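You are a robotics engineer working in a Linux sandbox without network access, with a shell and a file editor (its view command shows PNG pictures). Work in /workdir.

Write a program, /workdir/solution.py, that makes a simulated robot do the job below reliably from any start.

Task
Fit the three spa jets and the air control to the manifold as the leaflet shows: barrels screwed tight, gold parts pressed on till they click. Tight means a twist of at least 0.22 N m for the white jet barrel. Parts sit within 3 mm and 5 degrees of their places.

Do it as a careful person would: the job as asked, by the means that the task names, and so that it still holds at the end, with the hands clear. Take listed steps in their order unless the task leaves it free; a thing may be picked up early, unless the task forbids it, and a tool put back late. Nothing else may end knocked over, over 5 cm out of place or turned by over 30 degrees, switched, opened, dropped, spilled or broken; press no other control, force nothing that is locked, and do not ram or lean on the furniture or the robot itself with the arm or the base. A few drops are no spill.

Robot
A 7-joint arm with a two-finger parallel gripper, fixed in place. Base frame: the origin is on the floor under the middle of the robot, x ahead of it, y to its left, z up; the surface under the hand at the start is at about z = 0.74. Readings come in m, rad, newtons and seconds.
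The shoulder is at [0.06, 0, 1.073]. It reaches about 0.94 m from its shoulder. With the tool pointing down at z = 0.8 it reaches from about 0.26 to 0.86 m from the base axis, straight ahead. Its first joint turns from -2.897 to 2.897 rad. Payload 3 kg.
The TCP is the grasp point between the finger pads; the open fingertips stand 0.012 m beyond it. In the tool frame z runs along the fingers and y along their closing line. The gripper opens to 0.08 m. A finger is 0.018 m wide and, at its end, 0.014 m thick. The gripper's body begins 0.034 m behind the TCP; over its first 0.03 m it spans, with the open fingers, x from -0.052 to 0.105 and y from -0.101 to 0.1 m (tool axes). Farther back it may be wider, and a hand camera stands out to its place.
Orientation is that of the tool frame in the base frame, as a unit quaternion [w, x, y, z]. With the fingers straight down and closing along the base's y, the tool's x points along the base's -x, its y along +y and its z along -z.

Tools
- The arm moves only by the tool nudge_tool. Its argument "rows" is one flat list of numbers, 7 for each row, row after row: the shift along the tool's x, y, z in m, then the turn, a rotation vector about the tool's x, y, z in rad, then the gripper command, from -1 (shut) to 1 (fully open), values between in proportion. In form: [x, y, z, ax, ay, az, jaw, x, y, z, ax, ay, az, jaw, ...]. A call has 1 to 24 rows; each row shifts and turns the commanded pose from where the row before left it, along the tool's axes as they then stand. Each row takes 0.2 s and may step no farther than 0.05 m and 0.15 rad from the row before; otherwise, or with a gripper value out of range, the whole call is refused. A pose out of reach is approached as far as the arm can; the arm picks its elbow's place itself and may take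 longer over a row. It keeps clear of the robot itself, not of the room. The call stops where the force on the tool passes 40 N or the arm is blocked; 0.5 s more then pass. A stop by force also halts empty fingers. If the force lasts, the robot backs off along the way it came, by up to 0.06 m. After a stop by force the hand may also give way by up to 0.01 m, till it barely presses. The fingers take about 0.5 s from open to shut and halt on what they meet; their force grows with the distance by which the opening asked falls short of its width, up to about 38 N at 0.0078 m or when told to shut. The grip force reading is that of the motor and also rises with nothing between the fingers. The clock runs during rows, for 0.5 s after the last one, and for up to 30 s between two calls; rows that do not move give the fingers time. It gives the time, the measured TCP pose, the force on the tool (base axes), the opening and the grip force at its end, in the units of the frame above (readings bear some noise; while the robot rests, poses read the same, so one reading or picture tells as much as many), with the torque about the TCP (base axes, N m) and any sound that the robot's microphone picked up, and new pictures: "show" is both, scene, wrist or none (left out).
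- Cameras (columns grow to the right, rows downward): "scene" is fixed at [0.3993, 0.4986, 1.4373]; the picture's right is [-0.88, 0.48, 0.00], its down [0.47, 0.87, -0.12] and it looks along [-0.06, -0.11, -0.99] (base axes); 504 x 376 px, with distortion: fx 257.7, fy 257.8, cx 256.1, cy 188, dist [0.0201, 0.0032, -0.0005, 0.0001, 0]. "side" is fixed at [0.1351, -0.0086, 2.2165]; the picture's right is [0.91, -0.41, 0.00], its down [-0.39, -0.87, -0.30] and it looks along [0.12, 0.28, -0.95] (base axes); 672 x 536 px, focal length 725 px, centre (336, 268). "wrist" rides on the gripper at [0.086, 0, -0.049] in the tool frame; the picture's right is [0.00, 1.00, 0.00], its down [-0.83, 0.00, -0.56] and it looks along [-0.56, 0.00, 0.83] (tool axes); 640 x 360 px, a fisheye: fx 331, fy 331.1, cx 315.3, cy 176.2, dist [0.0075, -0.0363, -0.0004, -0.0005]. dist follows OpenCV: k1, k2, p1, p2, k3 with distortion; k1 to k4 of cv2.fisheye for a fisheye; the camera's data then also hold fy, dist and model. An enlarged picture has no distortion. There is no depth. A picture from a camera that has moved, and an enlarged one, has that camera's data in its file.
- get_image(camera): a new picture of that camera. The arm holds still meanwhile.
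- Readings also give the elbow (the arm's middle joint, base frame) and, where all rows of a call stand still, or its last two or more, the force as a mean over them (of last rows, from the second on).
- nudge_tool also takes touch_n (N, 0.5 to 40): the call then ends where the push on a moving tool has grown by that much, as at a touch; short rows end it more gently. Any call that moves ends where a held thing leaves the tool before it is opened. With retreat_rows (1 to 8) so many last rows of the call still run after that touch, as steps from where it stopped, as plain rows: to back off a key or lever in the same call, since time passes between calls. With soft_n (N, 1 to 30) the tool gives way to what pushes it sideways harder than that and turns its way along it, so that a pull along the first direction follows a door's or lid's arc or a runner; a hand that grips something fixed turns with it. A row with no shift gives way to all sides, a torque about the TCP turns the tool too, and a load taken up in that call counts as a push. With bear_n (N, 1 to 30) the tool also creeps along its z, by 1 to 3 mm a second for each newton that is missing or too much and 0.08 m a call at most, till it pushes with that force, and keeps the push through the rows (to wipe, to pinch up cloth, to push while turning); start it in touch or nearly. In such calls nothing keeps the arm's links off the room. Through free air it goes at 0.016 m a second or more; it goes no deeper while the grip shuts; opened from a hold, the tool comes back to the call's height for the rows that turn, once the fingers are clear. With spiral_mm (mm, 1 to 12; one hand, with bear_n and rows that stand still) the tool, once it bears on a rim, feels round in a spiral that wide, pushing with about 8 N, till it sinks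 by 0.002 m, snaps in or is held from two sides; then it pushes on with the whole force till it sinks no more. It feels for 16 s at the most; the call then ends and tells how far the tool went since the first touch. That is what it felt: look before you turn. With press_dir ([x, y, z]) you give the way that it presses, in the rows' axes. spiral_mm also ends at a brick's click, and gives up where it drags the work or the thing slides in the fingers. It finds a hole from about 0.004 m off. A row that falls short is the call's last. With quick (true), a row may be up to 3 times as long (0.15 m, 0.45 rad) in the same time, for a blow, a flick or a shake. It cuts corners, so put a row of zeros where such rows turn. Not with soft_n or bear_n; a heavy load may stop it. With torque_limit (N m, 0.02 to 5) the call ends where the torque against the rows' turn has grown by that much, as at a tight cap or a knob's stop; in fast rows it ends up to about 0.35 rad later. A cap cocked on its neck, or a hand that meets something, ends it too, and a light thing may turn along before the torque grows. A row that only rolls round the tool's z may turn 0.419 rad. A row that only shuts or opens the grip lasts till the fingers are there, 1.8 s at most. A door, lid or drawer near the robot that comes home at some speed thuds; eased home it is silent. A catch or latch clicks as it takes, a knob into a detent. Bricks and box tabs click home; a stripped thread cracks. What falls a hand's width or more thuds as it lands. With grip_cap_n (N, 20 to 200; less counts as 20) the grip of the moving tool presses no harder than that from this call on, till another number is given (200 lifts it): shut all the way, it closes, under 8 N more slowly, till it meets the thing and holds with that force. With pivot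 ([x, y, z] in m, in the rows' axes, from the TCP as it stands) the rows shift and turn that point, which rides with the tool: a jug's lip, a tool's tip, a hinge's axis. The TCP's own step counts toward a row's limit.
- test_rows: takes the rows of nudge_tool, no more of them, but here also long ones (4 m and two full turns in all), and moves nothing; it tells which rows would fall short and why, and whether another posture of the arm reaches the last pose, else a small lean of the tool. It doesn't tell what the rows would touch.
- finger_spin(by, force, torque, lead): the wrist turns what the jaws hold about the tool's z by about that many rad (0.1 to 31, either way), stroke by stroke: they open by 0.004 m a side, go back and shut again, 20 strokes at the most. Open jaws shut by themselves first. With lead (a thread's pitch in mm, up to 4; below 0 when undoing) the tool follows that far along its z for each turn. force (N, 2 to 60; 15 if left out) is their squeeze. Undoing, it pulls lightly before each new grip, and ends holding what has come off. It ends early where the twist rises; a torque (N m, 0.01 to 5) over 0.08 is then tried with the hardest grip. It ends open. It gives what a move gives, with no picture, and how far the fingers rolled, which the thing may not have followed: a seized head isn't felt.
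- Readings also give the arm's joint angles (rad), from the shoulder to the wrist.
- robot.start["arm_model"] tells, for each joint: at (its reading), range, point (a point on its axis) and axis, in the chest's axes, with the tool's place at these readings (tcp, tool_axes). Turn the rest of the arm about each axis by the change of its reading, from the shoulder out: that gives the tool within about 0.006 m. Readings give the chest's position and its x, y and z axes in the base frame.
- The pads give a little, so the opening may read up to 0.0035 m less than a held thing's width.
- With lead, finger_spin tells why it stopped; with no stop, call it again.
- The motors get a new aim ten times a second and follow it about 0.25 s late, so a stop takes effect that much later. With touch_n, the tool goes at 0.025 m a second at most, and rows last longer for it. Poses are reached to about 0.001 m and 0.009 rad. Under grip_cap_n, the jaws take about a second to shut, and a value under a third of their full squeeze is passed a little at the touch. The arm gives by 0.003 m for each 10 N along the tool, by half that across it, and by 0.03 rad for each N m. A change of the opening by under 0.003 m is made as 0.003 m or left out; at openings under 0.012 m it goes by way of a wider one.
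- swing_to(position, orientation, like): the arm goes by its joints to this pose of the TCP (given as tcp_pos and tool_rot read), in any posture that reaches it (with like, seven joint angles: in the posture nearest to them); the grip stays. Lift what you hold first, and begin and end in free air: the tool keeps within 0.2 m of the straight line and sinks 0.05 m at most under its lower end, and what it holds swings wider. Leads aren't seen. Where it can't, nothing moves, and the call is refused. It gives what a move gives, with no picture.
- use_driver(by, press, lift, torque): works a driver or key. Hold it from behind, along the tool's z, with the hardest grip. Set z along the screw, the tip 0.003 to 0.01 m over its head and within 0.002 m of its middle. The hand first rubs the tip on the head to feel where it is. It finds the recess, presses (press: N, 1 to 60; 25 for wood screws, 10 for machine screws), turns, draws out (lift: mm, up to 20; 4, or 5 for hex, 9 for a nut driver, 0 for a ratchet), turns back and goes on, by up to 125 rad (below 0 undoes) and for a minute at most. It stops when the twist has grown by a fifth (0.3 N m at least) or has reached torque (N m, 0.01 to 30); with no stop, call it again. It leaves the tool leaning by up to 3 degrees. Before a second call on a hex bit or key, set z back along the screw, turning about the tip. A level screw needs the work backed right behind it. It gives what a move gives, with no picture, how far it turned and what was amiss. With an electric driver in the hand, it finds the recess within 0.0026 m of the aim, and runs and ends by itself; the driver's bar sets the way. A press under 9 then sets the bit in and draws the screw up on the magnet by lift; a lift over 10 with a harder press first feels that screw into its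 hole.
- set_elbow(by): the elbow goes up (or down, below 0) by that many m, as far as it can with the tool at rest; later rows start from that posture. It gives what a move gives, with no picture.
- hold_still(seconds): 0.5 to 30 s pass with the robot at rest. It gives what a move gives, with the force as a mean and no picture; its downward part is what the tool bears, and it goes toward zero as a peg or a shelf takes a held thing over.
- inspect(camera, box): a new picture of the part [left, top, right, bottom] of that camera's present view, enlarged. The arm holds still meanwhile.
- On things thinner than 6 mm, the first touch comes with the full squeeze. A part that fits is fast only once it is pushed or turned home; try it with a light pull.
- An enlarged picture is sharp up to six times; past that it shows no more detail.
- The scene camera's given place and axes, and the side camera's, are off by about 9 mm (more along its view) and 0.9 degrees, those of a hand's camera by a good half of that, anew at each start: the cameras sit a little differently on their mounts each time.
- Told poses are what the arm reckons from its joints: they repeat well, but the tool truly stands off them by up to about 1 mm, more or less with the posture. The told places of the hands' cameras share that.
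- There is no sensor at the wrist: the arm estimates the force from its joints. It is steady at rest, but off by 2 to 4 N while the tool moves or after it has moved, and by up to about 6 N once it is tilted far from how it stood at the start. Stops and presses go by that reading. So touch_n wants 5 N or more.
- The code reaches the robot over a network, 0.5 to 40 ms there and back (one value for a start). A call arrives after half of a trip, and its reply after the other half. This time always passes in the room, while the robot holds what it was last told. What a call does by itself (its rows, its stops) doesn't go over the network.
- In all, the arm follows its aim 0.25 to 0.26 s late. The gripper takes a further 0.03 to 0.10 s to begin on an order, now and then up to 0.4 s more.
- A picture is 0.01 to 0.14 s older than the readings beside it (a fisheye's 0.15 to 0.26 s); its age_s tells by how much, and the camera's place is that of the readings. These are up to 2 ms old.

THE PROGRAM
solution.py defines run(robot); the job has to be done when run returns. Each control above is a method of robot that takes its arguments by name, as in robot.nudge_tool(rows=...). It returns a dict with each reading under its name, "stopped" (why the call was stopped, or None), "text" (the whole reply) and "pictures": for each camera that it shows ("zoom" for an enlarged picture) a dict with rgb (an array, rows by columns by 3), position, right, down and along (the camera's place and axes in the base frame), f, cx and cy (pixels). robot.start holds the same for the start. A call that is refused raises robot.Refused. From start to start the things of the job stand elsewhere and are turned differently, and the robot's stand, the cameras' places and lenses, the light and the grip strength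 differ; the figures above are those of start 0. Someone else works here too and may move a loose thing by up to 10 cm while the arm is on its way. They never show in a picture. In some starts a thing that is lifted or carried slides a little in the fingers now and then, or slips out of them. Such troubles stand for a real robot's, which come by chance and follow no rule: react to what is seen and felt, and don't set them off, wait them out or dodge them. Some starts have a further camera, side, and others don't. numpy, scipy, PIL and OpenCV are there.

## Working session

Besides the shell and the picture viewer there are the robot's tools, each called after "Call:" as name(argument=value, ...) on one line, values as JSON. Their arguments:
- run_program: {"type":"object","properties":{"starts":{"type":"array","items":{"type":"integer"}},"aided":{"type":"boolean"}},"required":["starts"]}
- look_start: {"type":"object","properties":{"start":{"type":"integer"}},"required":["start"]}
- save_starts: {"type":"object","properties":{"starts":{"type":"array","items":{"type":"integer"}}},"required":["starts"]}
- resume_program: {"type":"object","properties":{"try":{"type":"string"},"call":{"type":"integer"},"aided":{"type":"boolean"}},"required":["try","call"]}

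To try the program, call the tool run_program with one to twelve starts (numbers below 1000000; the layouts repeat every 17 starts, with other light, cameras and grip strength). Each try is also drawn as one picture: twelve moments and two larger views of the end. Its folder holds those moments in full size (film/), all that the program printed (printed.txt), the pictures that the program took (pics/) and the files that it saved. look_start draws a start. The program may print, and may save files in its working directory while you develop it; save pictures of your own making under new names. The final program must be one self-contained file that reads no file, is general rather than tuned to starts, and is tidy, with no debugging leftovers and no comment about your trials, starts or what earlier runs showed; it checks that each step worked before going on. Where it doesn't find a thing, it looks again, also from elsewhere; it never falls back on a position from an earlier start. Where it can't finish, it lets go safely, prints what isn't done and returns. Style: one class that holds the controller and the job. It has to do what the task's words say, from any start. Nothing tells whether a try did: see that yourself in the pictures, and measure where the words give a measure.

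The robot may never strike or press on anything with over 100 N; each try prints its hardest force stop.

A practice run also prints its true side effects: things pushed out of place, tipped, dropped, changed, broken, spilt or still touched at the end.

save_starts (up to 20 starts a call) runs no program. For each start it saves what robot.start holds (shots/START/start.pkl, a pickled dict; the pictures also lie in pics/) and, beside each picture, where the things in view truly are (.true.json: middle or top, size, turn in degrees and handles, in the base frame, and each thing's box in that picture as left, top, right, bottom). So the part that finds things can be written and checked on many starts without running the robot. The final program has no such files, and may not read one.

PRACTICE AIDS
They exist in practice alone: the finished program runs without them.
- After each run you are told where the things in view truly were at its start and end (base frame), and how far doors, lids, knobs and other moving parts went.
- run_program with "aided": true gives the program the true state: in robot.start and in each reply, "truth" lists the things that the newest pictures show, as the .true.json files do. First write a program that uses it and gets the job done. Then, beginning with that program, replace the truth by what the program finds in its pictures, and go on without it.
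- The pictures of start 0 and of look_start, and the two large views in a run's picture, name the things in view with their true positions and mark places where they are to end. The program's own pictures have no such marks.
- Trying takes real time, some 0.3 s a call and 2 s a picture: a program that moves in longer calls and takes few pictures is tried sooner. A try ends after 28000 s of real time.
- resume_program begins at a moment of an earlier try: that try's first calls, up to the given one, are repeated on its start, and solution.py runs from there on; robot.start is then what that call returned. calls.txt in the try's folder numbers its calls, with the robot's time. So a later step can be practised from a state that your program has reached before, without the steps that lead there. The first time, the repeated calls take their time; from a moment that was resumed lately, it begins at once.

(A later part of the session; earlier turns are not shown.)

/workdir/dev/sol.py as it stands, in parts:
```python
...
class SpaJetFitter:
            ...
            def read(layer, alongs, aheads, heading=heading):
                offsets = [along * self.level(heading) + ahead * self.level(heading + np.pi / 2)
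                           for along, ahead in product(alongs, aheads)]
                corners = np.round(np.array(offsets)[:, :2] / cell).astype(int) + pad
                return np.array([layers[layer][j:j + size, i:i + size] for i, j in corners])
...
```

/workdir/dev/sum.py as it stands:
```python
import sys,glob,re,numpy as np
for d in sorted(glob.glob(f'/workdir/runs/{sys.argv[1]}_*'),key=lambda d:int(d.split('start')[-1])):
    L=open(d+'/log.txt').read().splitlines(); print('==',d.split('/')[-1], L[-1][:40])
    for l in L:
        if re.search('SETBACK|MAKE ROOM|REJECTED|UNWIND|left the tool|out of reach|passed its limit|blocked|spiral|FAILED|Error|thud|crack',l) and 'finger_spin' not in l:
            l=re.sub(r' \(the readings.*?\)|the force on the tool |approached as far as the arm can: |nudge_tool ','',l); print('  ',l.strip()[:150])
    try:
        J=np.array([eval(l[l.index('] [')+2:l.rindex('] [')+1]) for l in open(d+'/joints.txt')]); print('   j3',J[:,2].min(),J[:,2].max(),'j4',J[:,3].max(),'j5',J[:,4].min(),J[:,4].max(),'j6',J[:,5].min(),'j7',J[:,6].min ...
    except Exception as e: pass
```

Call:
run_program(starts=[46,47,48,49,50,51,52,53,54,55,56,57], aided=true)

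```text
start 46: the program ran to its end; ended at 964 s after 425 calls; force stops 2, the hardest at 45 N; side effects: none; picture: runs/060_start46/film.png
truly, at the start (base frame, m): black gasket middle [0.273, 0.577, 0.76], turned -32.0 degrees; blue nozzle middle [0.353, 0.829, 0.754], turned 135.0 degrees; silver ball spout middle [0.526, 0.267, 0.756], turned -140.0 degrees; black gasket middle [0.315, 0.645, 0.76], turned -32.0 degrees; blue nozzle middle [0.111, 0.801, 0.754], turned 1.0 degrees; silver ball spout middle [0.481, 0.517, 0.756], turned 159.0 degrees; black gasket middle [0.357, 0.713, 0.76], turned -32.0 degrees; blue nozzle middle [0.412, 0.592, 0.754], turned -121.0 degrees; silver ball spout middle [0.574, 0.095, 0.756], turned 144.0 degrees; red air spool middle [0.735, 0.228, 0.76], turned 65.0 degrees; white jet barrel middle [0.226, 0.771, 0.763], turned 11.0 degrees; gold face ring middle [0.712, -0.014, 0.752], turned -9.0 degrees; white jet barrel middle [0.088, 0.619, 0.763], turned 16.0 degrees; gold face ring middle [0.674, 0.144, 0.752], turned -65.0 degrees; white jet barrel middle [0.467, 0.641, 0.763], turned -165.0 degrees; gold face ring middle [0.438, 0.329, 0.752], turned 165.0 degrees
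truly, at the end (base frame, m): black gasket middle [0.519, 0.392, 0.804], turned -164.0 degrees; blue nozzle middle [0.463, 0.45, 0.824], turned 105.0 degrees; silver ball spout middle [0.521, 0.392, 0.86], turned -70.0 degrees; black gasket middle [0.462, 0.45, 0.804], turned -90.0 degrees; blue nozzle middle [0.404, 0.508, 0.824], turned 1.0 degrees; silver ball spout middle [0.463, 0.45, 0.86], turned 70.0 degrees; black gasket middle [0.404, 0.508, 0.804], turned -88.0 degrees; blue nozzle middle [0.521, 0.392, 0.824], turned -60.0 degrees; silver ball spout middle [0.404, 0.508, 0.86], turned 144.0 degrees; red air spool middle [0.579, 0.334, 0.826], turned 65.0 degrees; white jet barrel middle [0.462, 0.45, 0.829], turned 2.0 degrees; gold face ring middle [0.404, 0.508, 0.855], turned -8.0 degrees; white jet barrel middle [0.404, 0.508, 0.829], turned 11.0 degrees; gold face ring middle [0.462, 0.45, 0.855], turned -64.0 degrees; white jet barrel middle [0.52, 0.392, 0.829], turned -140.0 degrees; gold face ring middle [0.52, 0.392, 0.855], turned -115.0 degrees
The gasket for port 2: the gasket doesn't sit right.
The gasket for port 3: the gasket doesn't sit right.
The nozzle for port 2: the nozzle is no longer where it was.
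All parts are fitted.

start 47: the program ran to its end; ended at 916 s after 415 calls; force stops 1, the hardest at 40 N; side effects: none; picture: runs/060_start47/film.png
truly, at the start (base frame, m): black gasket middle [0.313, 0.488, 0.76], turned -40.0 degrees; blue nozzle middle [0.363, 0.213, 0.754], turned 20.0 degrees; silver ball spout middle [0.697, 0.263, 0.756], turned 101.0 degrees; black gasket middle [0.364, 0.549, 0.76], turned -40.0 degrees; blue nozzle middle [0.326, 0.282, 0.754], turned 156.0 degrees; silver ball spout middle [0.695, 0.336, 0.756], turned -80.0 degrees; black gasket middle [0.416, 0.61, 0.76], turned -40.0 degrees; blue nozzle middle [0.197, 0.534, 0.754], turned 139.0 degrees; silver ball spout middle [0.774, 0.065, 0.756], turned 160.0 degrees; red air spool middle [0.491, 0.13, 0.76], turned 37.0 degrees; white jet barrel middle [0.222, 0.627, 0.763], turned 161.0 degrees; gold face ring middle [0.814, 0.361, 0.752], turned -97.0 degrees; white jet barrel middle [0.152, 0.694, 0.763], turned -116.0 degrees; gold face ring middle [0.604, 0.035, 0.752], turned -169.0 degrees; white jet barrel middle [0.258, 0.354, 0.763], turned 137.0 degrees; gold face ring middle [0.828, 0.113, 0.752], turned -17.0 degrees
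truly, at the end (base frame, m): black gasket middle [0.52, 0.32, 0.804], turned -41.0 degrees; blue nozzle middle [0.521, 0.321, 0.824], turned 21.0 degrees; silver ball spout middle [0.463, 0.379, 0.86], turned 102.0 degrees; black gasket middle [0.462, 0.378, 0.804], turned -61.0 degrees; blue nozzle middle [0.463, 0.379, 0.824], turned 156.0 degrees; silver ball spout middle [0.52, 0.321, 0.86], turned -80.0 degrees; black gasket middle [0.404, 0.437, 0.804], turned -90.0 degrees; blue nozzle middle [0.405, 0.437, 0.824], turned 140.0 degrees; silver ball spout middle [0.405, 0.437, 0.86], turned 160.0 degrees; red air spool middle [0.579, 0.263, 0.826], turned 67.0 degrees; white jet barrel middle [0.462, 0.379, 0.829], turned 155.0 degrees; gold face ring middle [0.52, 0.321, 0.855], turned -7.0 degrees; white jet barrel middle [0.404, 0.437, 0.829], turned -127.0 degrees; gold face ring middle [0.462, 0.379, 0.855], turned -169.0 degrees; white jet barrel middle [0.52, 0.321, 0.829], turned 126.0 degrees; gold face ring middle [0.404, 0.437, 0.855], turned -17.0 degrees
The gasket for port 3: the gasket slipped out of the fingers.
All parts are fitted.

start 48: the program ran to its end; ended at 1040 s after 456 calls; force stops 0; side effects: none; picture: runs/060_start48/film.png
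truly, at the start (base frame, m): black gasket middle [0.17, 0.46, 0.76], turned -45.0 degrees; blue nozzle middle [0.151, 0.542, 0.754], turned 99.0 degrees; silver ball spout middle [0.661, 0.249, 0.756], turned -169.0 degrees; black gasket middle [0.226, 0.516, 0.76], turned -45.0 degrees; blue nozzle middle [0.197, 0.678, 0.754], turned -174.0 degrees; silver ball spout middle [0.392, 0.269, 0.756], turned -162.0 degrees; black gasket middle [0.283, 0.573, 0.76], turned -45.0 degrees; blue nozzle middle [0.167, 0.623, 0.754], turned -76.0 degrees; silver ball spout middle [0.536, 0.019, 0.756], turned 74.0 degrees; red air spool middle [0.661, 0.031, 0.76], turned -131.0 degrees; white jet barrel middle [0.294, 0.33, 0.763], turned -71.0 degrees; gold face ring middle [0.724, 0.3, 0.752], turned 105.0 degrees; white jet barrel middle [0.182, 0.344, 0.763], turned 147.0 degrees; gold face ring middle [0.396, 0.157, 0.752], turned -169.0 degrees; white jet barrel middle [0.412, 0.479, 0.763], turned 75.0 degrees; gold face ring middle [0.524, 0.45, 0.752], turned -54.0 degrees
truly, at the end (base frame, m): black gasket middle [0.334, 0.438, 0.804], turned -34.0 degrees; blue nozzle middle [0.45, 0.321, 0.824], turned -163.0 degrees; silver ball spout middle [0.392, 0.379, 0.86], turned -169.0 degrees; black gasket middle [0.45, 0.321, 0.804], turned -45.0 degrees; blue nozzle middle [0.334, 0.437, 0.824], turned -174.0 degrees; silver ball spout middle [0.45, 0.322, 0.86], turned -73.0 degrees; black gasket middle [0.392, 0.379, 0.804], turned -56.0 degrees; blue nozzle middle [0.392, 0.379, 0.824], turned -76.0 degrees; silver ball spout middle [0.333, 0.437, 0.86], turned 78.0 degrees; red air spool middle [0.508, 0.263, 0.826], turned -128.0 degrees; white jet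 barrel middle [0.45, 0.321, 0.829], turned -4.0 degrees; gold face ring middle [0.334, 0.437, 0.855], turned 105.0 degrees; white jet barrel middle [0.334, 0.437, 0.829], turned 134.0 degrees; gold face ring middle [0.392, 0.379, 0.855], turned -129.0 degrees; white jet barrel middle [0.392, 0.379, 0.829], turned -22.0 degrees; gold face ring middle [0.45, 0.321, 0.855], turned -100.0 degrees
Looking for the manifold again: the ports didn't show clearly.
The gasket for port 3: the gasket clung to a finger.
The nozzle for port 2: the nozzle slipped out of the fingers.
The nozzle for port 2: the nozzle is no longer where it was.
All parts are fitted.

start 49: the program ran to its end; ended at 937 s after 423 calls; force stops 0; side effects: none; picture: runs/060_start49/film.png
truly, at the start (base frame, m): black gasket middle [0.214, 0.606, 0.76], turned -58.0 degrees; blue nozzle middle [0.463, 0.461, 0.754], turned -4.0 degrees; silver ball spout middle [0.344, 0.401, 0.756], turned 147.0 degrees; black gasket middle [0.282, 0.648, 0.76], turned -58.0 degrees; blue nozzle middle [0.132, 0.683, 0.754], turned -11.0 degrees; silver ball spout middle [0.489, 0.544, 0.756], turned 2.0 degrees; black gasket middle [0.35, 0.69, 0.76], turned -58.0 degrees; blue nozzle middle [0.235, 0.452, 0.754], turned -117.0 degrees; silver ball spout middle [0.867, 0.24, 0.756], turned 52.0 degrees; red air spool middle [0.685, -0.013, 0.76], turned -101.0 degrees; white jet barrel middle [0.161, 0.752, 0.763], turned 145.0 degrees; gold face ring middle [0.443, 0.2, 0.752], turned -31.0 degrees; white jet barrel middle [0.041, 0.747, 0.763], turned 57.0 degrees; gold face ring middle [0.603, 0.355, 0.752], turned 79.0 degrees; white jet barrel middle [0.053, 0.623, 0.763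], turned -95.0 degrees; gold face ring middle [0.789, 0.263, 0.752], turned -111.0 degrees
truly, at the end (base frame, m): black gasket middle [0.392, 0.449, 0.804], turned -59.0 degrees; blue nozzle middle [0.45, 0.392, 0.824], turned -94.0 degrees; silver ball spout middle [0.449, 0.392, 0.86], turned -133.0 degrees; black gasket middle [0.449, 0.392, 0.804], turned -59.0 degrees; blue nozzle middle [0.334, 0.508, 0.824], turned -11.0 degrees; silver ball spout middle [0.391, 0.45, 0.86], turned 2.0 degrees; black gasket middle [0.334, 0.508, 0.804], turned -120.0 degrees; blue nozzle middle [0.392, 0.45, 0.824], turned -85.0 degrees; silver ball spout middle [0.334, 0.508, 0.86], turned -8.0 degrees; red air spool middle [0.508, 0.334, 0.826], turned -101.0 degrees; white jet barrel middle [0.392, 0.45, 0.829], turned 134.0 degrees; gold face ring middle [0.392, 0.45, 0.855], turned -1.0 degrees; white jet barrel middle [0.334, 0.508, 0.829], turned 45.0 degrees; gold face ring middle [0.45, 0.392, 0.855], turned 30.0 degrees; white jet barrel middle [0.45, 0.392, 0.829], turned -108.0 degrees; gold face ring middle [0.334, 0.508, 0.855], turned -112.0 degrees
The nozzle for port 3: the nozzle slipped out of the fingers.
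All parts are fitted.

start 50: the program ran to its end; ended at 873 s after 391 calls; force stops 0; side effects: none; picture: runs/060_start50/film.png
truly, at the start (base frame, m): black gasket middle [0.106, 0.525, 0.76], turned -32.0 degrees; blue nozzle middle [0.063, 0.686, 0.754], turned -21.0 degrees; silver ball spout middle [0.307, 0.361, 0.756], turned 68.0 degrees; black gasket middle [0.148, 0.592, 0.76], turned -32.0 degrees; blue nozzle middle [0.148, 0.398, 0.754], turned -60.0 degrees; silver ball spout middle [0.353, 0.217, 0.756], turned -130.0 degrees; black gasket middle [0.191, 0.66, 0.76], turned -32.0 degrees; blue nozzle middle [-0.099, 0.679, 0.754], turned 48.0 degrees; silver ball spout middle [0.442, 0.188, 0.756], turned 82.0 degrees; red air spool middle [0.328, 0.268, 0.76], turned 94.0 degrees; white jet barrel middle [0.011, 0.62, 0.763], turned 154.0 degrees; gold face ring middle [0.577, 0.291, 0.752], turned 163.0 degrees; white jet barrel middle [0.184, 0.463, 0.763], turned 28.0 degrees; gold face ring middle [0.652, 0.162, 0.752], turned -75.0 degrees; white jet barrel middle [0.097, 0.795, 0.763], turned 98.0 degrees; gold face ring middle [0.627, 0.019, 0.752], turned -109.0 degrees
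truly, at the end (base frame, m): black gasket middle [0.379, 0.391, 0.804], turned 179.0 degrees; blue nozzle middle [0.321, 0.45, 0.824], turned -14.0 degrees; silver ball spout middle [0.379, 0.392, 0.86], turned 168.0 degrees; black gasket middle [0.322, 0.45, 0.804], turned 159.0 degrees; blue nozzle middle [0.379, 0.392, 0.824], turned -40.0 degrees; silver ball spout middle [0.321, 0.45, 0.86], turned -128.0 degrees; black gasket middle [0.263, 0.507, 0.804], turned 8.0 degrees; blue nozzle middle [0.264, 0.507, 0.824], turned 48.0 degrees; silver ball spout middle [0.263, 0.508, 0.86], turned 80.0 degrees; red air spool middle [0.437, 0.334, 0.826], turned 164.0 degrees; white jet barrel middle [0.321, 0.45, 0.829], turned 139.0 degrees; gold face ring middle [0.379, 0.392, 0.855], turned 162.0 degrees; white jet barrel middle [0.379, 0.392, 0.829], turned 104.0 degrees; gold face ring middle [0.321, 0.45, 0.855], turned -75.0 degrees; white jet barrel middle [0.263, 0.508, 0.829], turned 84.0 degrees; gold face ring middle [0.263, 0.508, 0.855], turned -110.0 degrees
The nozzle for port 3: the nozzle slipped out of the fingers.
All parts are fitted.

start 51: the program ran to its end; ended at 897 s after 414 calls; force stops 0; side effects: none; picture: runs/060_start51/film.png
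truly, at the start (base frame, m): black gasket middle [0.207, 0.348, 0.76], turned -15.0 degrees; blue nozzle middle [0.062, 0.459, 0.754], turned -35.0 degrees; silver ball spout middle [0.665, 0.045, 0.756], turned -129.0 degrees; black gasket middle [0.228, 0.425, 0.76], turned -15.0 degrees; blue nozzle middle [0.431, 0.459, 0.754], turned -23.0 degrees; silver ball spout middle [0.631, -0.072, 0.756], turned -118.0 degrees; black gasket middle [0.248, 0.503, 0.76], turned -15.0 degrees; blue nozzle middle [0.305, 0.612, 0.754], turned 34.0 degrees; silver ball spout middle [0.547, 0.434, 0.756], turned -144.0 degrees; red air spool middle [0.773, 0.301, 0.76], turned 47.0 degrees; white jet barrel middle [0.097, 0.676, 0.763], turned -88.0 degrees; gold face ring middle [0.354, 0.234, 0.752], turned 128.0 degrees; white jet barrel middle [0.003, 0.575, 0.763], turned -66.0 degrees; gold face ring middle [0.467, 0.166, 0.752], turned -51.0 degrees; white jet barrel middle [0.152, 0.759, 0.763], turned -80.0 degrees; gold face ring middle [0.783, 0.158, 0.752], turned 145.0 degrees
truly, at the end (base frame, m): black gasket middle [0.45, 0.321, 0.804], turned -91.0 degrees; blue nozzle middle [0.334, 0.437, 0.824], turned -36.0 degrees; silver ball spout middle [0.392, 0.379, 0.86], turned -129.0 degrees; black gasket middle [0.391, 0.379, 0.804], turned -16.0 degrees; blue nozzle middle [0.45, 0.321, 0.824], turned -113.0 degrees; silver ball spout middle [0.334, 0.437, 0.86], turned -118.0 degrees; black gasket middle [0.333, 0.437, 0.804], turned -15.0 degrees; blue nozzle middle [0.392, 0.379, 0.824], turned 34.0 degrees; silver ball spout middle [0.449, 0.321, 0.86], turned 169.0 degrees; red air spool middle [0.508, 0.263, 0.826], turned 47.0 degrees; white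 jet barrel middle [0.45, 0.321, 0.829], turned -106.0 degrees; gold face ring middle [0.45, 0.321, 0.855], turned -162.0 degrees; white jet barrel middle [0.392, 0.379, 0.829], turned -81.0 degrees; gold face ring middle [0.392, 0.379, 0.855], turned 9.0 degrees; white jet barrel middle [0.334, 0.437, 0.829], turned -93.0 degrees; gold face ring middle [0.334, 0.437, 0.855], turned 144.0 degrees
The gasket for port 2: the gasket had shifted in the fingers.
All parts are fitted.

start 52: the program ran to its end; ended at 937 s after 417 calls; force stops 3, the hardest at 40 N; side effects: none; picture: runs/060_start52/film.png
truly, at the start (base frame, m): black gasket middle [0.2, 0.467, 0.76], turned -53.0 degrees; blue nozzle middle [0.084, 0.524, 0.754], turned 55.0 degrees; silver ball spout middle [0.773, 0.064, 0.756], turned 147.0 degrees; black gasket middle [0.264, 0.515, 0.76], turned -53.0 degrees; blue nozzle middle [0.375, 0.273, 0.754], turned -33.0 degrees; silver ball spout middle [0.691, 0.05, 0.756], turned 85.0 degrees; black gasket middle [0.327, 0.563, 0.76], turned -53.0 degrees; blue nozzle middle [0.15, 0.654, 0.754], turned 88.0 degrees; silver ball spout middle [0.696, 0.254, 0.756], turned -73.0 degrees; red air spool middle [0.736, -0.109, 0.76], turned 164.0 degrees; white jet barrel middle [0.317, 0.35, 0.763], turned -107.0 degrees; gold face ring middle [0.562, 0.07, 0.752], turned 161.0 degrees; white jet barrel middle [0.477, 0.471, 0.763], turned -7.0 degrees; gold face ring middle [0.326, 0.224, 0.752], turned 155.0 degrees; white jet barrel middle [0.027, 0.637, 0.763], turned -173.0 degrees; gold face ring middle [0.608, 0.358, 0.752], turned 142.0 degrees
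truly, at the end (base frame, m): black gasket middle [0.37, 0.402, 0.804], turned -32.0 degrees; blue nozzle middle [0.427, 0.344, 0.824], turned 55.0 degrees; silver ball spout middle [0.369, 0.402, 0.86], turned -155.0 degrees; black gasket middle [0.485, 0.285, 0.804], turned -50.0 degrees; blue nozzle middle [0.485, 0.286, 0.824], turned 57.0 degrees; silver ball spout middle [0.427, 0.344, 0.86], turned 85.0 degrees; black gasket middle [0.426, 0.344, 0.804], turned -54.0 degrees; blue nozzle middle [0.369, 0.402, 0.824], turned 88.0 degrees; silver ball spout middle [0.485, 0.285, 0.86], turned -54.0 degrees; red air spool middle [0.543, 0.228, 0.826], turned 164.0 degrees; white jet barrel middle [0.485, 0.286, 0.829], turned -25.0 degrees; gold face ring middle [0.369, 0.402, 0.855], turned 161.0 degrees; white jet barrel middle [0.427, 0.344, 0.829], turned 42.0 degrees; gold face ring middle [0.427, 0.344, 0.855], turned -165.0 degrees; white jet barrel middle [0.369, 0.402, 0.829], turned 177.0 degrees; gold face ring middle [0.485, 0.286, 0.855], turned -149.0 degrees
The gasket for port 3: the gasket doesn't sit right.
The barrel for port 3: the barrel is no longer where it was.
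The spout for port 4: the spout slipped out of the fingers.
All parts are fitted.

start 53: the program ran to its end; ended at 836 s after 360 calls; force stops 0; side effects: none; picture: runs/060_start53/film.png
truly, at the start (base frame, m): black gasket middle [0.218, 0.488, 0.76], turned -46.0 degrees; blue nozzle middle [0.272, 0.4, 0.754], turned 146.0 degrees; silver ball spout middle [0.668, 0.0, 0.756], turned -32.0 degrees; black gasket middle [0.275, 0.544, 0.76], turned -46.0 degrees; blue nozzle middle [0.388, 0.502, 0.754], turned -66.0 degrees; silver ball spout middle [0.621, 0.285, 0.756], turned -159.0 degrees; black gasket middle [0.332, 0.6, 0.76], turned -46.0 degrees; blue nozzle middle [0.127, 0.368, 0.754], turned 70.0 degrees; silver ball spout middle [0.426, 0.454, 0.756], turned -127.0 degrees; red air spool middle [0.702, 0.29, 0.76], turned 14.0 degrees; white jet barrel middle [0.294, 0.734, 0.763], turned 74.0 degrees; gold face ring middle [0.506, 0.065, 0.752], turned 56.0 degrees; white jet barrel middle [0.306, 0.248, 0.763], turned -92.0 degrees; gold face ring middle [0.749, 0.07, 0.752], turned -16.0 degrees; white jet barrel middle [0.094, 0.553, 0.763], turned 67.0 degrees; gold face ring middle [0.48, 0.392, 0.752], turned -153.0 degrees
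truly, at the end (base frame, m): black gasket middle [0.392, 0.379, 0.804], turned -34.0 degrees; blue nozzle middle [0.392, 0.379, 0.824], turned -124.0 degrees; silver ball spout middle [0.333, 0.437, 0.86], turned -32.0 degrees; black gasket middle [0.449, 0.32, 0.804], turned -65.0 degrees; blue nozzle middle [0.45, 0.321, 0.824], turned -156.0 degrees; silver ball spout middle [0.392, 0.379, 0.86], turned -159.0 degrees; black gasket middle [0.333, 0.437, 0.804], turned -99.0 degrees; blue nozzle middle [0.334, 0.437, 0.824], turned 69.0 degrees; silver ball spout middle [0.45, 0.321, 0.86], turned 133.0 degrees; red air spool middle [0.508, 0.263, 0.826], turned 12.0 degrees; white jet barrel middle [0.334, 0.437, 0.829], turned 66.0 degrees; gold face ring middle [0.392, 0.379, 0.855], turned 56.0 degrees; white jet barrel middle [0.45, 0.321, 0.829], turned -144.0 degrees; gold face ring middle [0.334, 0.437, 0.855], turned -16.0 degrees; white jet barrel middle [0.392, 0.379, 0.829], turned 55.0 degrees; gold face ring middle [0.45, 0.321, 0.855], turned 118.0 degrees
All parts are fitted.

start 54: the program ran to its end; ended at 870 s after 393 calls; force stops 1, the hardest at 42 N; side effects: none; picture: runs/060_start54/film.png
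truly, at the start (base frame, m): black gasket middle [0.156, 0.683, 0.76], turned -77.0 degrees; blue nozzle middle [0.137, 0.803, 0.754], turned -143.0 degrees; silver ball spout middle [0.547, 0.113, 0.756], turned -139.0 degrees; black gasket middle [0.234, 0.702, 0.76], turned -77.0 degrees; blue nozzle middle [0.298, 0.52, 0.754], turned -1.0 degrees; silver ball spout middle [0.461, 0.221, 0.756], turned 134.0 degrees; black gasket middle [0.312, 0.72, 0.76], turned -77.0 degrees; blue nozzle middle [0.388, 0.434, 0.754], turned -125.0 degrees; silver ball spout middle [0.358, 0.393, 0.756], turned 122.0 degrees; red air spool middle [0.555, 0.283, 0.76], turned -117.0 degrees; white jet barrel middle [0.038, 0.753, 0.763], turned 163.0 degrees; gold face ring middle [0.727, 0.164, 0.752], turned -166.0 degrees; white jet barrel middle [0.07, 0.592, 0.763], turned -87.0 degrees; gold face ring middle [0.57, 0.513, 0.752], turned 173.0 degrees; white jet barrel middle [0.392, 0.656, 0.763], turned -40.0 degrees; gold face ring middle [0.737, 0.43, 0.752], turned -4.0 degrees
truly, at the end (base frame, m): black gasket middle [0.333, 0.578, 0.804], turned -80.0 degrees; blue nozzle middle [0.334, 0.579, 0.824], turned -143.0 degrees; silver ball spout middle [0.334, 0.578, 0.86], turned -140.0 degrees; black gasket middle [0.392, 0.52, 0.804], turned -68.0 degrees; blue nozzle middle [0.392, 0.521, 0.824], turned 89.0 degrees; silver ball spout middle [0.392, 0.521, 0.86], turned 134.0 degrees; black gasket middle [0.45, 0.463, 0.804], turned -79.0 degrees; blue nozzle middle [0.45, 0.462, 0.824], turned -36.0 degrees; silver ball spout middle [0.45, 0.462, 0.86], turned 92.0 degrees; red air spool middle [0.508, 0.405, 0.826], turned -117.0 degrees; white jet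 barrel middle [0.334, 0.578, 0.829], turned 150.0 degrees; gold face ring middle [0.334, 0.578, 0.855], turned -166.0 degrees; white jet barrel middle [0.392, 0.52, 0.829], turned -106.0 degrees; gold face ring middle [0.45, 0.462, 0.855], turned -97.0 degrees; white jet barrel middle [0.45, 0.462, 0.829], turned -136.0 degrees; gold face ring middle [0.392, 0.52, 0.855], turned -24.0 degrees
The gasket for port 4: the gasket stayed on its peg.
The cap for port 1: the cap is no longer where it was.
All parts are fitted.

start 55: the program ran to its end; ended at 984 s after 427 calls; force stops 1, the hardest at 40 N; side effects: none; picture: runs/060_start55/film.png
truly, at the start (base frame, m): black gasket middle [0.149, 0.538, 0.76], turned -42.0 degrees; blue nozzle middle [0.37, 0.588, 0.754], turned 64.0 degrees; silver ball spout middle [0.521, 0.127, 0.756], turned -97.0 degrees; black gasket middle [0.203, 0.598, 0.76], turned -42.0 degrees; blue nozzle middle [-0.109, 0.615, 0.754], turned 30.0 degrees; silver ball spout middle [0.606, 0.242, 0.756], turned 76.0 degrees; black gasket middle [0.257, 0.657, 0.76], turned -42.0 degrees; blue nozzle middle [0.108, 0.809, 0.754], turned -163.0 degrees; silver ball spout middle [0.741, 0.229, 0.756], turned 26.0 degrees; red air spool middle [0.536, 0.278, 0.76], turned -4.0 degrees; white jet barrel middle [-0.047, 0.653, 0.763], turned -25.0 degrees; gold face ring middle [0.414, 0.465, 0.752], turned 105.0 degrees; white jet barrel middle [0.077, 0.747, 0.763], turned -30.0 degrees; gold face ring middle [0.393, 0.247, 0.752], turned -90.0 degrees; white jet barrel middle [0.024, 0.572, 0.763], turned 179.0 degrees; gold face ring middle [0.656, 0.33, 0.752], turned -88.0 degrees
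truly, at the end (base frame, m): black gasket middle [0.32, 0.449, 0.804], turned -39.0 degrees; blue nozzle middle [0.379, 0.392, 0.824], turned 124.0 degrees; silver ball spout middle [0.321, 0.45, 0.86], turned -98.0 degrees; black gasket middle [0.378, 0.391, 0.804], turned -40.0 degrees; blue nozzle middle [0.263, 0.508, 0.824], turned -96.0 degrees; silver ball spout middle [0.379, 0.392, 0.86], turned 76.0 degrees; black gasket middle [0.262, 0.508, 0.804], turned -9.0 degrees; blue nozzle middle [0.321, 0.45, 0.824], turned -133.0 degrees; silver ball spout middle [0.263, 0.508, 0.86], turned 29.0 degrees; red air spool middle [0.437, 0.334, 0.826], turned -4.0 degrees; white jet barrel middle [0.263, 0.508, 0.829], turned -40.0 degrees; gold face ring middle [0.379, 0.392, 0.855], turned 15.0 degrees; white jet barrel middle [0.321, 0.45, 0.829], turned -46.0 degrees; gold face ring middle [0.321, 0.45, 0.855], turned -10.0 degrees; white jet barrel middle [0.379, 0.392, 0.829], turned 164.0 degrees; gold face ring middle [0.263, 0.508, 0.855], turned -88.0 degrees
The nozzle for port 4: the nozzle slipped out of the fingers.
All parts are fitted.

start 56: the program ran to its end; ended at 857 s after 385 calls; force stops 1, the hardest at 40 N; side effects: none; picture: runs/060_start56/film.png
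truly, at the start (base frame, m): black gasket middle [0.192, 0.47, 0.76], turned -45.0 degrees; blue nozzle middle [0.362, 0.333, 0.754], turned -37.0 degrees; silver ball spout middle [0.638, -0.026, 0.756], turned 114.0 degrees; black gasket middle [0.248, 0.527, 0.76], turned -45.0 degrees; blue nozzle middle [0.125, 0.539, 0.754], turned -34.0 degrees; silver ball spout middle [0.324, 0.295, 0.756], turned -83.0 degrees; black gasket middle [0.305, 0.583, 0.76], turned -45.0 degrees; blue nozzle middle [0.417, 0.56, 0.754], turned -113.0 degrees; silver ball spout middle [0.569, 0.059, 0.756], turned -42.0 degrees; red air spool middle [0.658, 0.268, 0.76], turned 131.0 degrees; white jet barrel middle [0.029, 0.602, 0.763], turned -140.0 degrees; gold face ring middle [0.77, 0.148, 0.752], turned 117.0 degrees; white jet barrel middle [0.238, 0.844, 0.763], turned -142.0 degrees; gold face ring middle [0.599, 0.167, 0.752], turned 118.0 degrees; white jet barrel middle [0.225, 0.632, 0.763], turned 54.0 degrees; gold face ring middle [0.694, 0.034, 0.752], turned 164.0 degrees
truly, at the end (base frame, m): black gasket middle [0.369, 0.473, 0.804], turned -35.0 degrees; blue nozzle middle [0.486, 0.356, 0.824], turned 43.0 degrees; silver ball spout middle [0.369, 0.472, 0.86], turned 114.0 degrees; black gasket middle [0.427, 0.414, 0.804], turned -45.0 degrees; blue nozzle middle [0.369, 0.473, 0.824], turned -34.0 degrees; silver ball spout middle [0.486, 0.356, 0.86], turned -83.0 degrees; black gasket middle [0.485, 0.356, 0.804], turned -45.0 degrees; blue nozzle middle [0.427, 0.415, 0.824], turned 167.0 degrees; silver ball spout middle [0.427, 0.415, 0.86], turned -41.0 degrees; red air spool middle [0.543, 0.298, 0.826], turned 131.0 degrees; white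 jet barrel middle [0.427, 0.414, 0.829], turned -151.0 degrees; gold face ring middle [0.427, 0.414, 0.855], turned 117.0 degrees; white jet barrel middle [0.369, 0.472, 0.829], turned -125.0 degrees; gold face ring middle [0.485, 0.356, 0.855], turned 119.0 degrees; white jet barrel middle [0.485, 0.356, 0.829], turned 41.0 degrees; gold face ring middle [0.369, 0.472, 0.855], turned 164.0 degrees
All parts are fitted.

start 57: the program ran to its end; ended at 931 s after 401 calls; force stops 1, the hardest at 40 N; side effects: none; picture: runs/060_start57/film.png
truly, at the start (base frame, m): black gasket middle [0.513, 0.266, 0.76], turned -79.0 degrees; blue nozzle middle [0.771, 0.459, 0.754], turned 20.0 degrees; silver ball spout middle [0.496, -0.466, 0.756], turned -26.0 degrees; black gasket middle [0.592, 0.281, 0.76], turned -79.0 degrees; blue nozzle middle [0.671, 0.6, 0.754], turned -171.0 degrees; silver ball spout middle [0.809, -0.442, 0.756], turned -52.0 degrees; black gasket middle [0.67, 0.297, 0.76], turned -79.0 degrees; blue nozzle middle [0.499, 0.382, 0.754], turned -139.0 degrees; silver ball spout middle [0.744, -0.174, 0.756], turned -100.0 degrees; red air spool middle [0.696, -0.354, 0.76], turned 98.0 degrees; white jet barrel middle [0.719, 0.391, 0.763], turned -17.0 degrees; gold face ring middle [0.526, -0.041, 0.752], turned 56.0 degrees; white jet barrel middle [0.533, 0.474, 0.763], turned 36.0 degrees; gold face ring middle [0.619, -0.218, 0.752], turned 98.0 degrees; white jet barrel middle [0.879, 0.293, 0.763], turned -32.0 degrees; gold face ring middle [0.509, -0.341, 0.752], turned -115.0 degrees
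truly, at the end (base frame, m): black gasket middle [0.645, 0.174, 0.804], turned 103.0 degrees; blue nozzle middle [0.645, 0.092, 0.824], turned 90.0 degrees; silver ball spout middle [0.645, 0.173, 0.86], turned -26.0 degrees; black gasket middle [0.646, 0.009, 0.804], turned -98.0 degrees; blue nozzle middle [0.645, 0.173, 0.824], turned -141.0 degrees; silver ball spout middle [0.644, 0.091, 0.86], turned -78.0 degrees; black gasket middle [0.645, 0.091, 0.804], turned -69.0 degrees; blue nozzle middle [0.646, 0.009, 0.824], turned -139.0 degrees; silver ball spout middle [0.645, 0.009, 0.86], turned -99.0 degrees; red air spool middle [0.645, -0.073, 0.826], turned 99.0 degrees; white jet barrel middle [0.645, 0.009, 0.829], turned -33.0 degrees; gold face ring middle [0.645, 0.009, 0.855], turned 139.0 degrees; white jet barrel middle [0.645, 0.173, 0.829], turned 24.0 degrees; gold face ring middle [0.645, 0.091, 0.855], turned 98.0 degrees; white jet barrel middle [0.645, 0.091, 0.829], turned -78.0 degrees; gold face ring middle [0.645, 0.173, 0.855], turned -115.0 degrees
All parts are fitted.
```

```bash
cd /workdir; python3 dev/sum.py 060 | cut -c1-170; grep -h "finger_spin" runs/060_start46/log.txt | cut -c1-330 | head -4; grep -h "pressed\|heard" runs/060_start46/log.txt | cut -c1-200
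```

```text
== 060_start46 #425 t=964 END
   #57 t=104 SETBACK the gasket doesn't sit right
   #106 t=178 SETBACK the gasket doesn't sit right
   #117 t=198 REJECTED gasket False [287.9 575.4 759.6] true-off [ 69.1 137.6   0.4] tilt 0
   #168 t=280 SETBACK the nozzle is no longer where it was
   #173 t=286 REJECTED nozzle True [411.9 591.9 754. ] true-off [76.1 -5.9 -0. ] tilt 0
   #292 {} ['stopped in row 1: passed its limit at 40 N'] F [-0.3, -0.4, 1.3] z 840.9
   #422 {'touch_n': 30} ['heard: snap', 'stopped in row 5: passed its limit at 45 N'] F [-4.4, -3.2, 5.3] z 847.9
   j3 -0.51 0.76 j4 2.57 j5 -0.96 0.72 j6 0.1 j7 -3.2 1.45
== 060_start47 #415 t=916 END
   #86 {} ['stopped in row 8: the held thing left the tool'] F [0.7, 1.3, 1.1] z 796.5
   #87 t=142 SETBACK the gasket slipped out of the fingers
   #131 t=214 REJECTED gasket False [329.  486.3 760.2] true-off [ 87.  123.7  -0.2] tilt 0
   #285 {} ['stopped in row 1: passed its limit at 40 N'] F [0.4, 0.8, 0.8] z 840.5
   j3 -0.66 0.46 j4 2.83 j5 -0.37 0.73 j6 0.08 j7 -2.25 1.43
== 060_start48 #456 t=1040 END
   #110 t=193 SETBACK the gasket clung to a finger
   #161 {} ['stopped in row 10: the held thing left the tool'] F [-1.1, 1.1, -0.3] z 851.5
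   #162 t=262 SETBACK the nozzle slipped out of the fingers
   #171 t=298 SETBACK the nozzle is no longer where it was
   #203 t=360 REJECTED nozzle False [ 60.4 561.  756.9] true-off [-14.4  -1.   -2.9] tilt 0
   j3 -0.59 0.88 j4 2.82 j5 -1.11 0.66 j6 0.02 j7 -2.88 1.4
== 060_start49 #423 t=937 END
   #37 {} ['stopped in row 3: the held thing left the tool'] F [1.0, -0.2, -1.0] z 777.7
   #137 t=206 REJECTED gasket False [120.1 542.  754.9] true-off [ 38.9  22.  -12.9] tilt 0
   #182 {} ['stopped in row 6: the held thing left the tool'] F [-0.6, -1.3, -2.2] z 850.7
   #183 t=279 SETBACK the nozzle slipped out of the fingers
   j3 -0.62 0.92 j4 2.75 j5 -0.65 0.76 j6 -0.58 j7 -3.02 1.24
== 060_start50 #391 t=873 END
   #164 {} ['stopped in row 4: the held thing left the tool'] F [-0.1, 0.3, 0.0] z 791.0
   #165 t=250 SETBACK the nozzle slipped out of the fingers
   j3 -0.44 0.67 j4 2.93 j5 -0.79 0.63 j6 0.04 j7 -3.64 1.53
== 060_start51 #414 t=897 END
   #60 t=103 SETBACK the gasket had shifted in the fingers
   j3 -0.41 0.96 j4 2.78 j5 -0.81 0.81 j6 0.05 j7 -3.16 1.39
== 060_start52 #417 t=937 END
   #92 t=145 SETBACK the gasket doesn't sit right
   #133 {'touch_n': 8} ['stopped in row 2: passed its limit at 40 N'] F [1.4, -0.6, 1.9] z 752.5
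   #216 t=421 SETBACK the barrel is no longer where it was
   #220 t=428 REJECTED barrel True [478.1 470.8 763. ] true-off [ 38.9 -36.8   0. ] tilt 0
   #232 {} ['stopped in row 1: passed its limit at 40 N'] F [-1.0, -0.1, 0.8] z 840.6
   #256 {} ['stopped in row 1: passed its limit at 40 N'] F [1.1, 0.1, -0.2] z 841.3
   #306 {} ['stopped in row 7: the held thing left the tool'] F [0.4, -1.7, -0.9] z 798.2
   #307 t=733 SETBACK the spout slipped out of the fingers
   j3 -0.57 0.87 j4 2.86 j5 -0.82 0.8 j6 0.0 j7 -2.57 1.27
== 060_start53 #360 t=836 END
   #138 {'bear_n': 12, 'spiral_mm': 4} ['the tool went since the first touch: [-0.0001, -0.0001, -0.0097]', 'stopped in row 4: it sank and bears again, o
   j3 -0.41 0.76 j4 2.94 j5 -0.64 0.68 j6 0.07 j7 -3.16 1.35
== 060_start54 #393 t=870 END
   #107 {} ['stopped in row 3: the held thing left the tool'] F [-0.1, 0.7, -0.9] z 778.0
   #112 t=178 SETBACK the gasket stayed on its peg
   #337 {'touch_n': 30} ['heard: snap', 'stopped in row 5: passed its limit at 42 N'] F [-4.8, -3.6, 7.1] z 857.1
   #374 t=839 SETBACK the cap is no longer where it was
   #378 t=844 REJECTED cap True [702.9 273.2 751.5]
   j3 -0.62 0.62 j4 2.58 j5 -0.46 0.8 j6 0.22 j7 -2.48 1.53
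== 060_start55 #427 t=984 END
   #178 {} ['stopped in row 4: the held thing left the tool'] F [-0.3, 0.5, 1.5] z 818.9
   #179 t=271 SETBACK the nozzle slipped out of the fingers
   #285 {} ['stopped in row 1: passed its limit at 40 N'] F [1.5, 0.6, 1.0] z 841.5
   #345 {'bear_n': 12, 'spiral_mm': 4} ['the tool went since the first touch: [-0.0001, -0.0011, -0.0064]', 'stopped in row 4: it sank and bears again, o
   #393 {'bear_n': 12, 'spiral_mm': 4} ['the tool went since the first touch: [-0.0011, -0.0005, 0.0001]'] F [10.6, 1.6, 10.3] z 857.7
   j3 -0.52 0.9 j4 2.72 j5 -1.12 0.77 j6 -0.05 j7 -2.96 1.52
== 060_start56 #385 t=857 END
   #214 {} ['stopped in row 1: passed its limit at 40 N'] F [-1.5, 0.6, 0.5] z 841.6
   #351 {'bear_n': 12, 'spiral_mm': 4} ['the tool went since the first touch: [-0.0001, -0.0004, -0.0068]', 'stopped in row 4: it sank and bears again, o
   j3 -0.28 0.6 j4 2.73 j5 -0.54 0.61 j6 0.15 j7 -2.55 1.31
== 060_start57 #401 t=930 END
   #184 t=300 REJECTED barrel True [531.4 -50.8 763.2] true-off [187.6 441.8  -0.2] tilt 0
   #254 {} ['stopped in row 1: passed its limit at 40 N'] F [-1.3, 1.2, 1.4] z 841.0
   #307 {'bear_n': 12, 'spiral_mm': 4} ['the tool went since the first touch: [-0.0012, -0.0004, -0.0007]'] F [6.8, 2.8, 7.5] z 880.7
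   j3 -0.43 0.78 j4 2.62 j5 -0.99 0.69 j6 0.19 j7 -2.96 1.34
   #254 finger_spin {'by': 12, 'force': 15, 'torque': 0.32, 'lead': 2.0} ['fingers rolled: 12.008', 'strokes: 5'] F [-0.1, -0.2, 1.1] z 835.8
   #255 finger_spin {'by': 12, 'force': 15, 'torque': 0.32, 'lead': 2.0} ['fingers rolled: 6.842', 'strokes: 4', 'stopped: the twist at the wrist rose to the torque asked for'] F [0.4, -0.5, -0.1] z 834.0
   #276 finger_spin {'by': 12, 'force': 15, 'torque': 0.32, 'lead': 2.0} ['fingers rolled: 12.008', 'strokes: 5'] F [-1.0, -0.4, 0.4] z 836.3
   #277 finger_spin {'by': 12, 'force': 15, 'torque': 0.32, 'lead': 2.0} ['fingers rolled: 6.772', 'strokes: 4', 'stopped: the twist at the wrist rose to the torque asked for'] F [-0.3, -1.3, -0.3] z 834.2
   #362 nudge_tool {'touch_n': 22} ['heard: snap'] F [-9.8, -8.9, 25.6] z 857.8
#362 t=854 pressed -1.0
   #377 nudge_tool {'touch_n': 30} ['heard: snap'] F [-8.8, -10.4, 29.3] z 857.8
#377 t=882 pressed -1.4
   #392 nudge_tool {'touch_n': 22} ['heard: snap', 'stopped in row 4: TOUCH'] F [-0.2, -1.0, 5.0] z 857.1
#392 t=913 pressed -1.1
   #422 nudge_tool {'touch_n': 30} ['heard: snap', 'stopped in row 5: the force on the tool passed its limit at 45 N (the readings are from after the stop)'] F [-4.4, -3.2, 5.3] z 847.9
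#422 t=959 pressed -1.3
```

View /workdir/runs/060_start48/film.png

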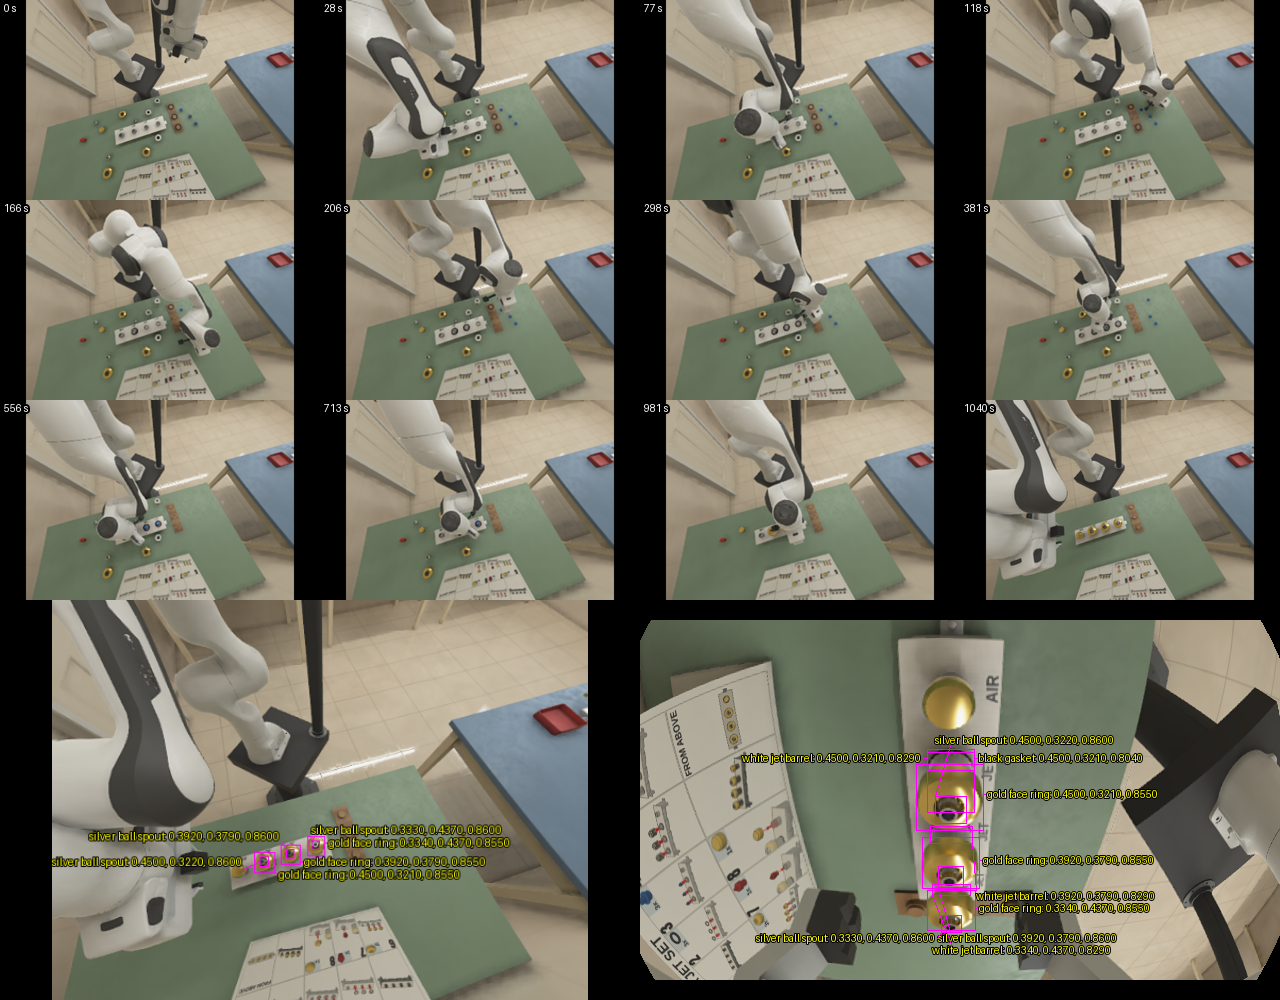

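```bash
cd /workdir && cmp dev/sol.py dev/sol_v7.py && wc -l dev/sol.py && cp dev/sol.py solution.py && python3 -c "import ast;ast.parse(open('solution.py').read())" && grep -n "truth\|open(\|pickle\|import " solution.py
```

```text
1759 dev/sol.py
6:from contextlib import suppress
7:from functools import partial
8:from itertools import product
9:from types import SimpleNamespace as Record
11:import cv2
12:import numpy as np
13:from scipy.optimize import least_squares
14:from scipy.spatial.transform import Rotation
```

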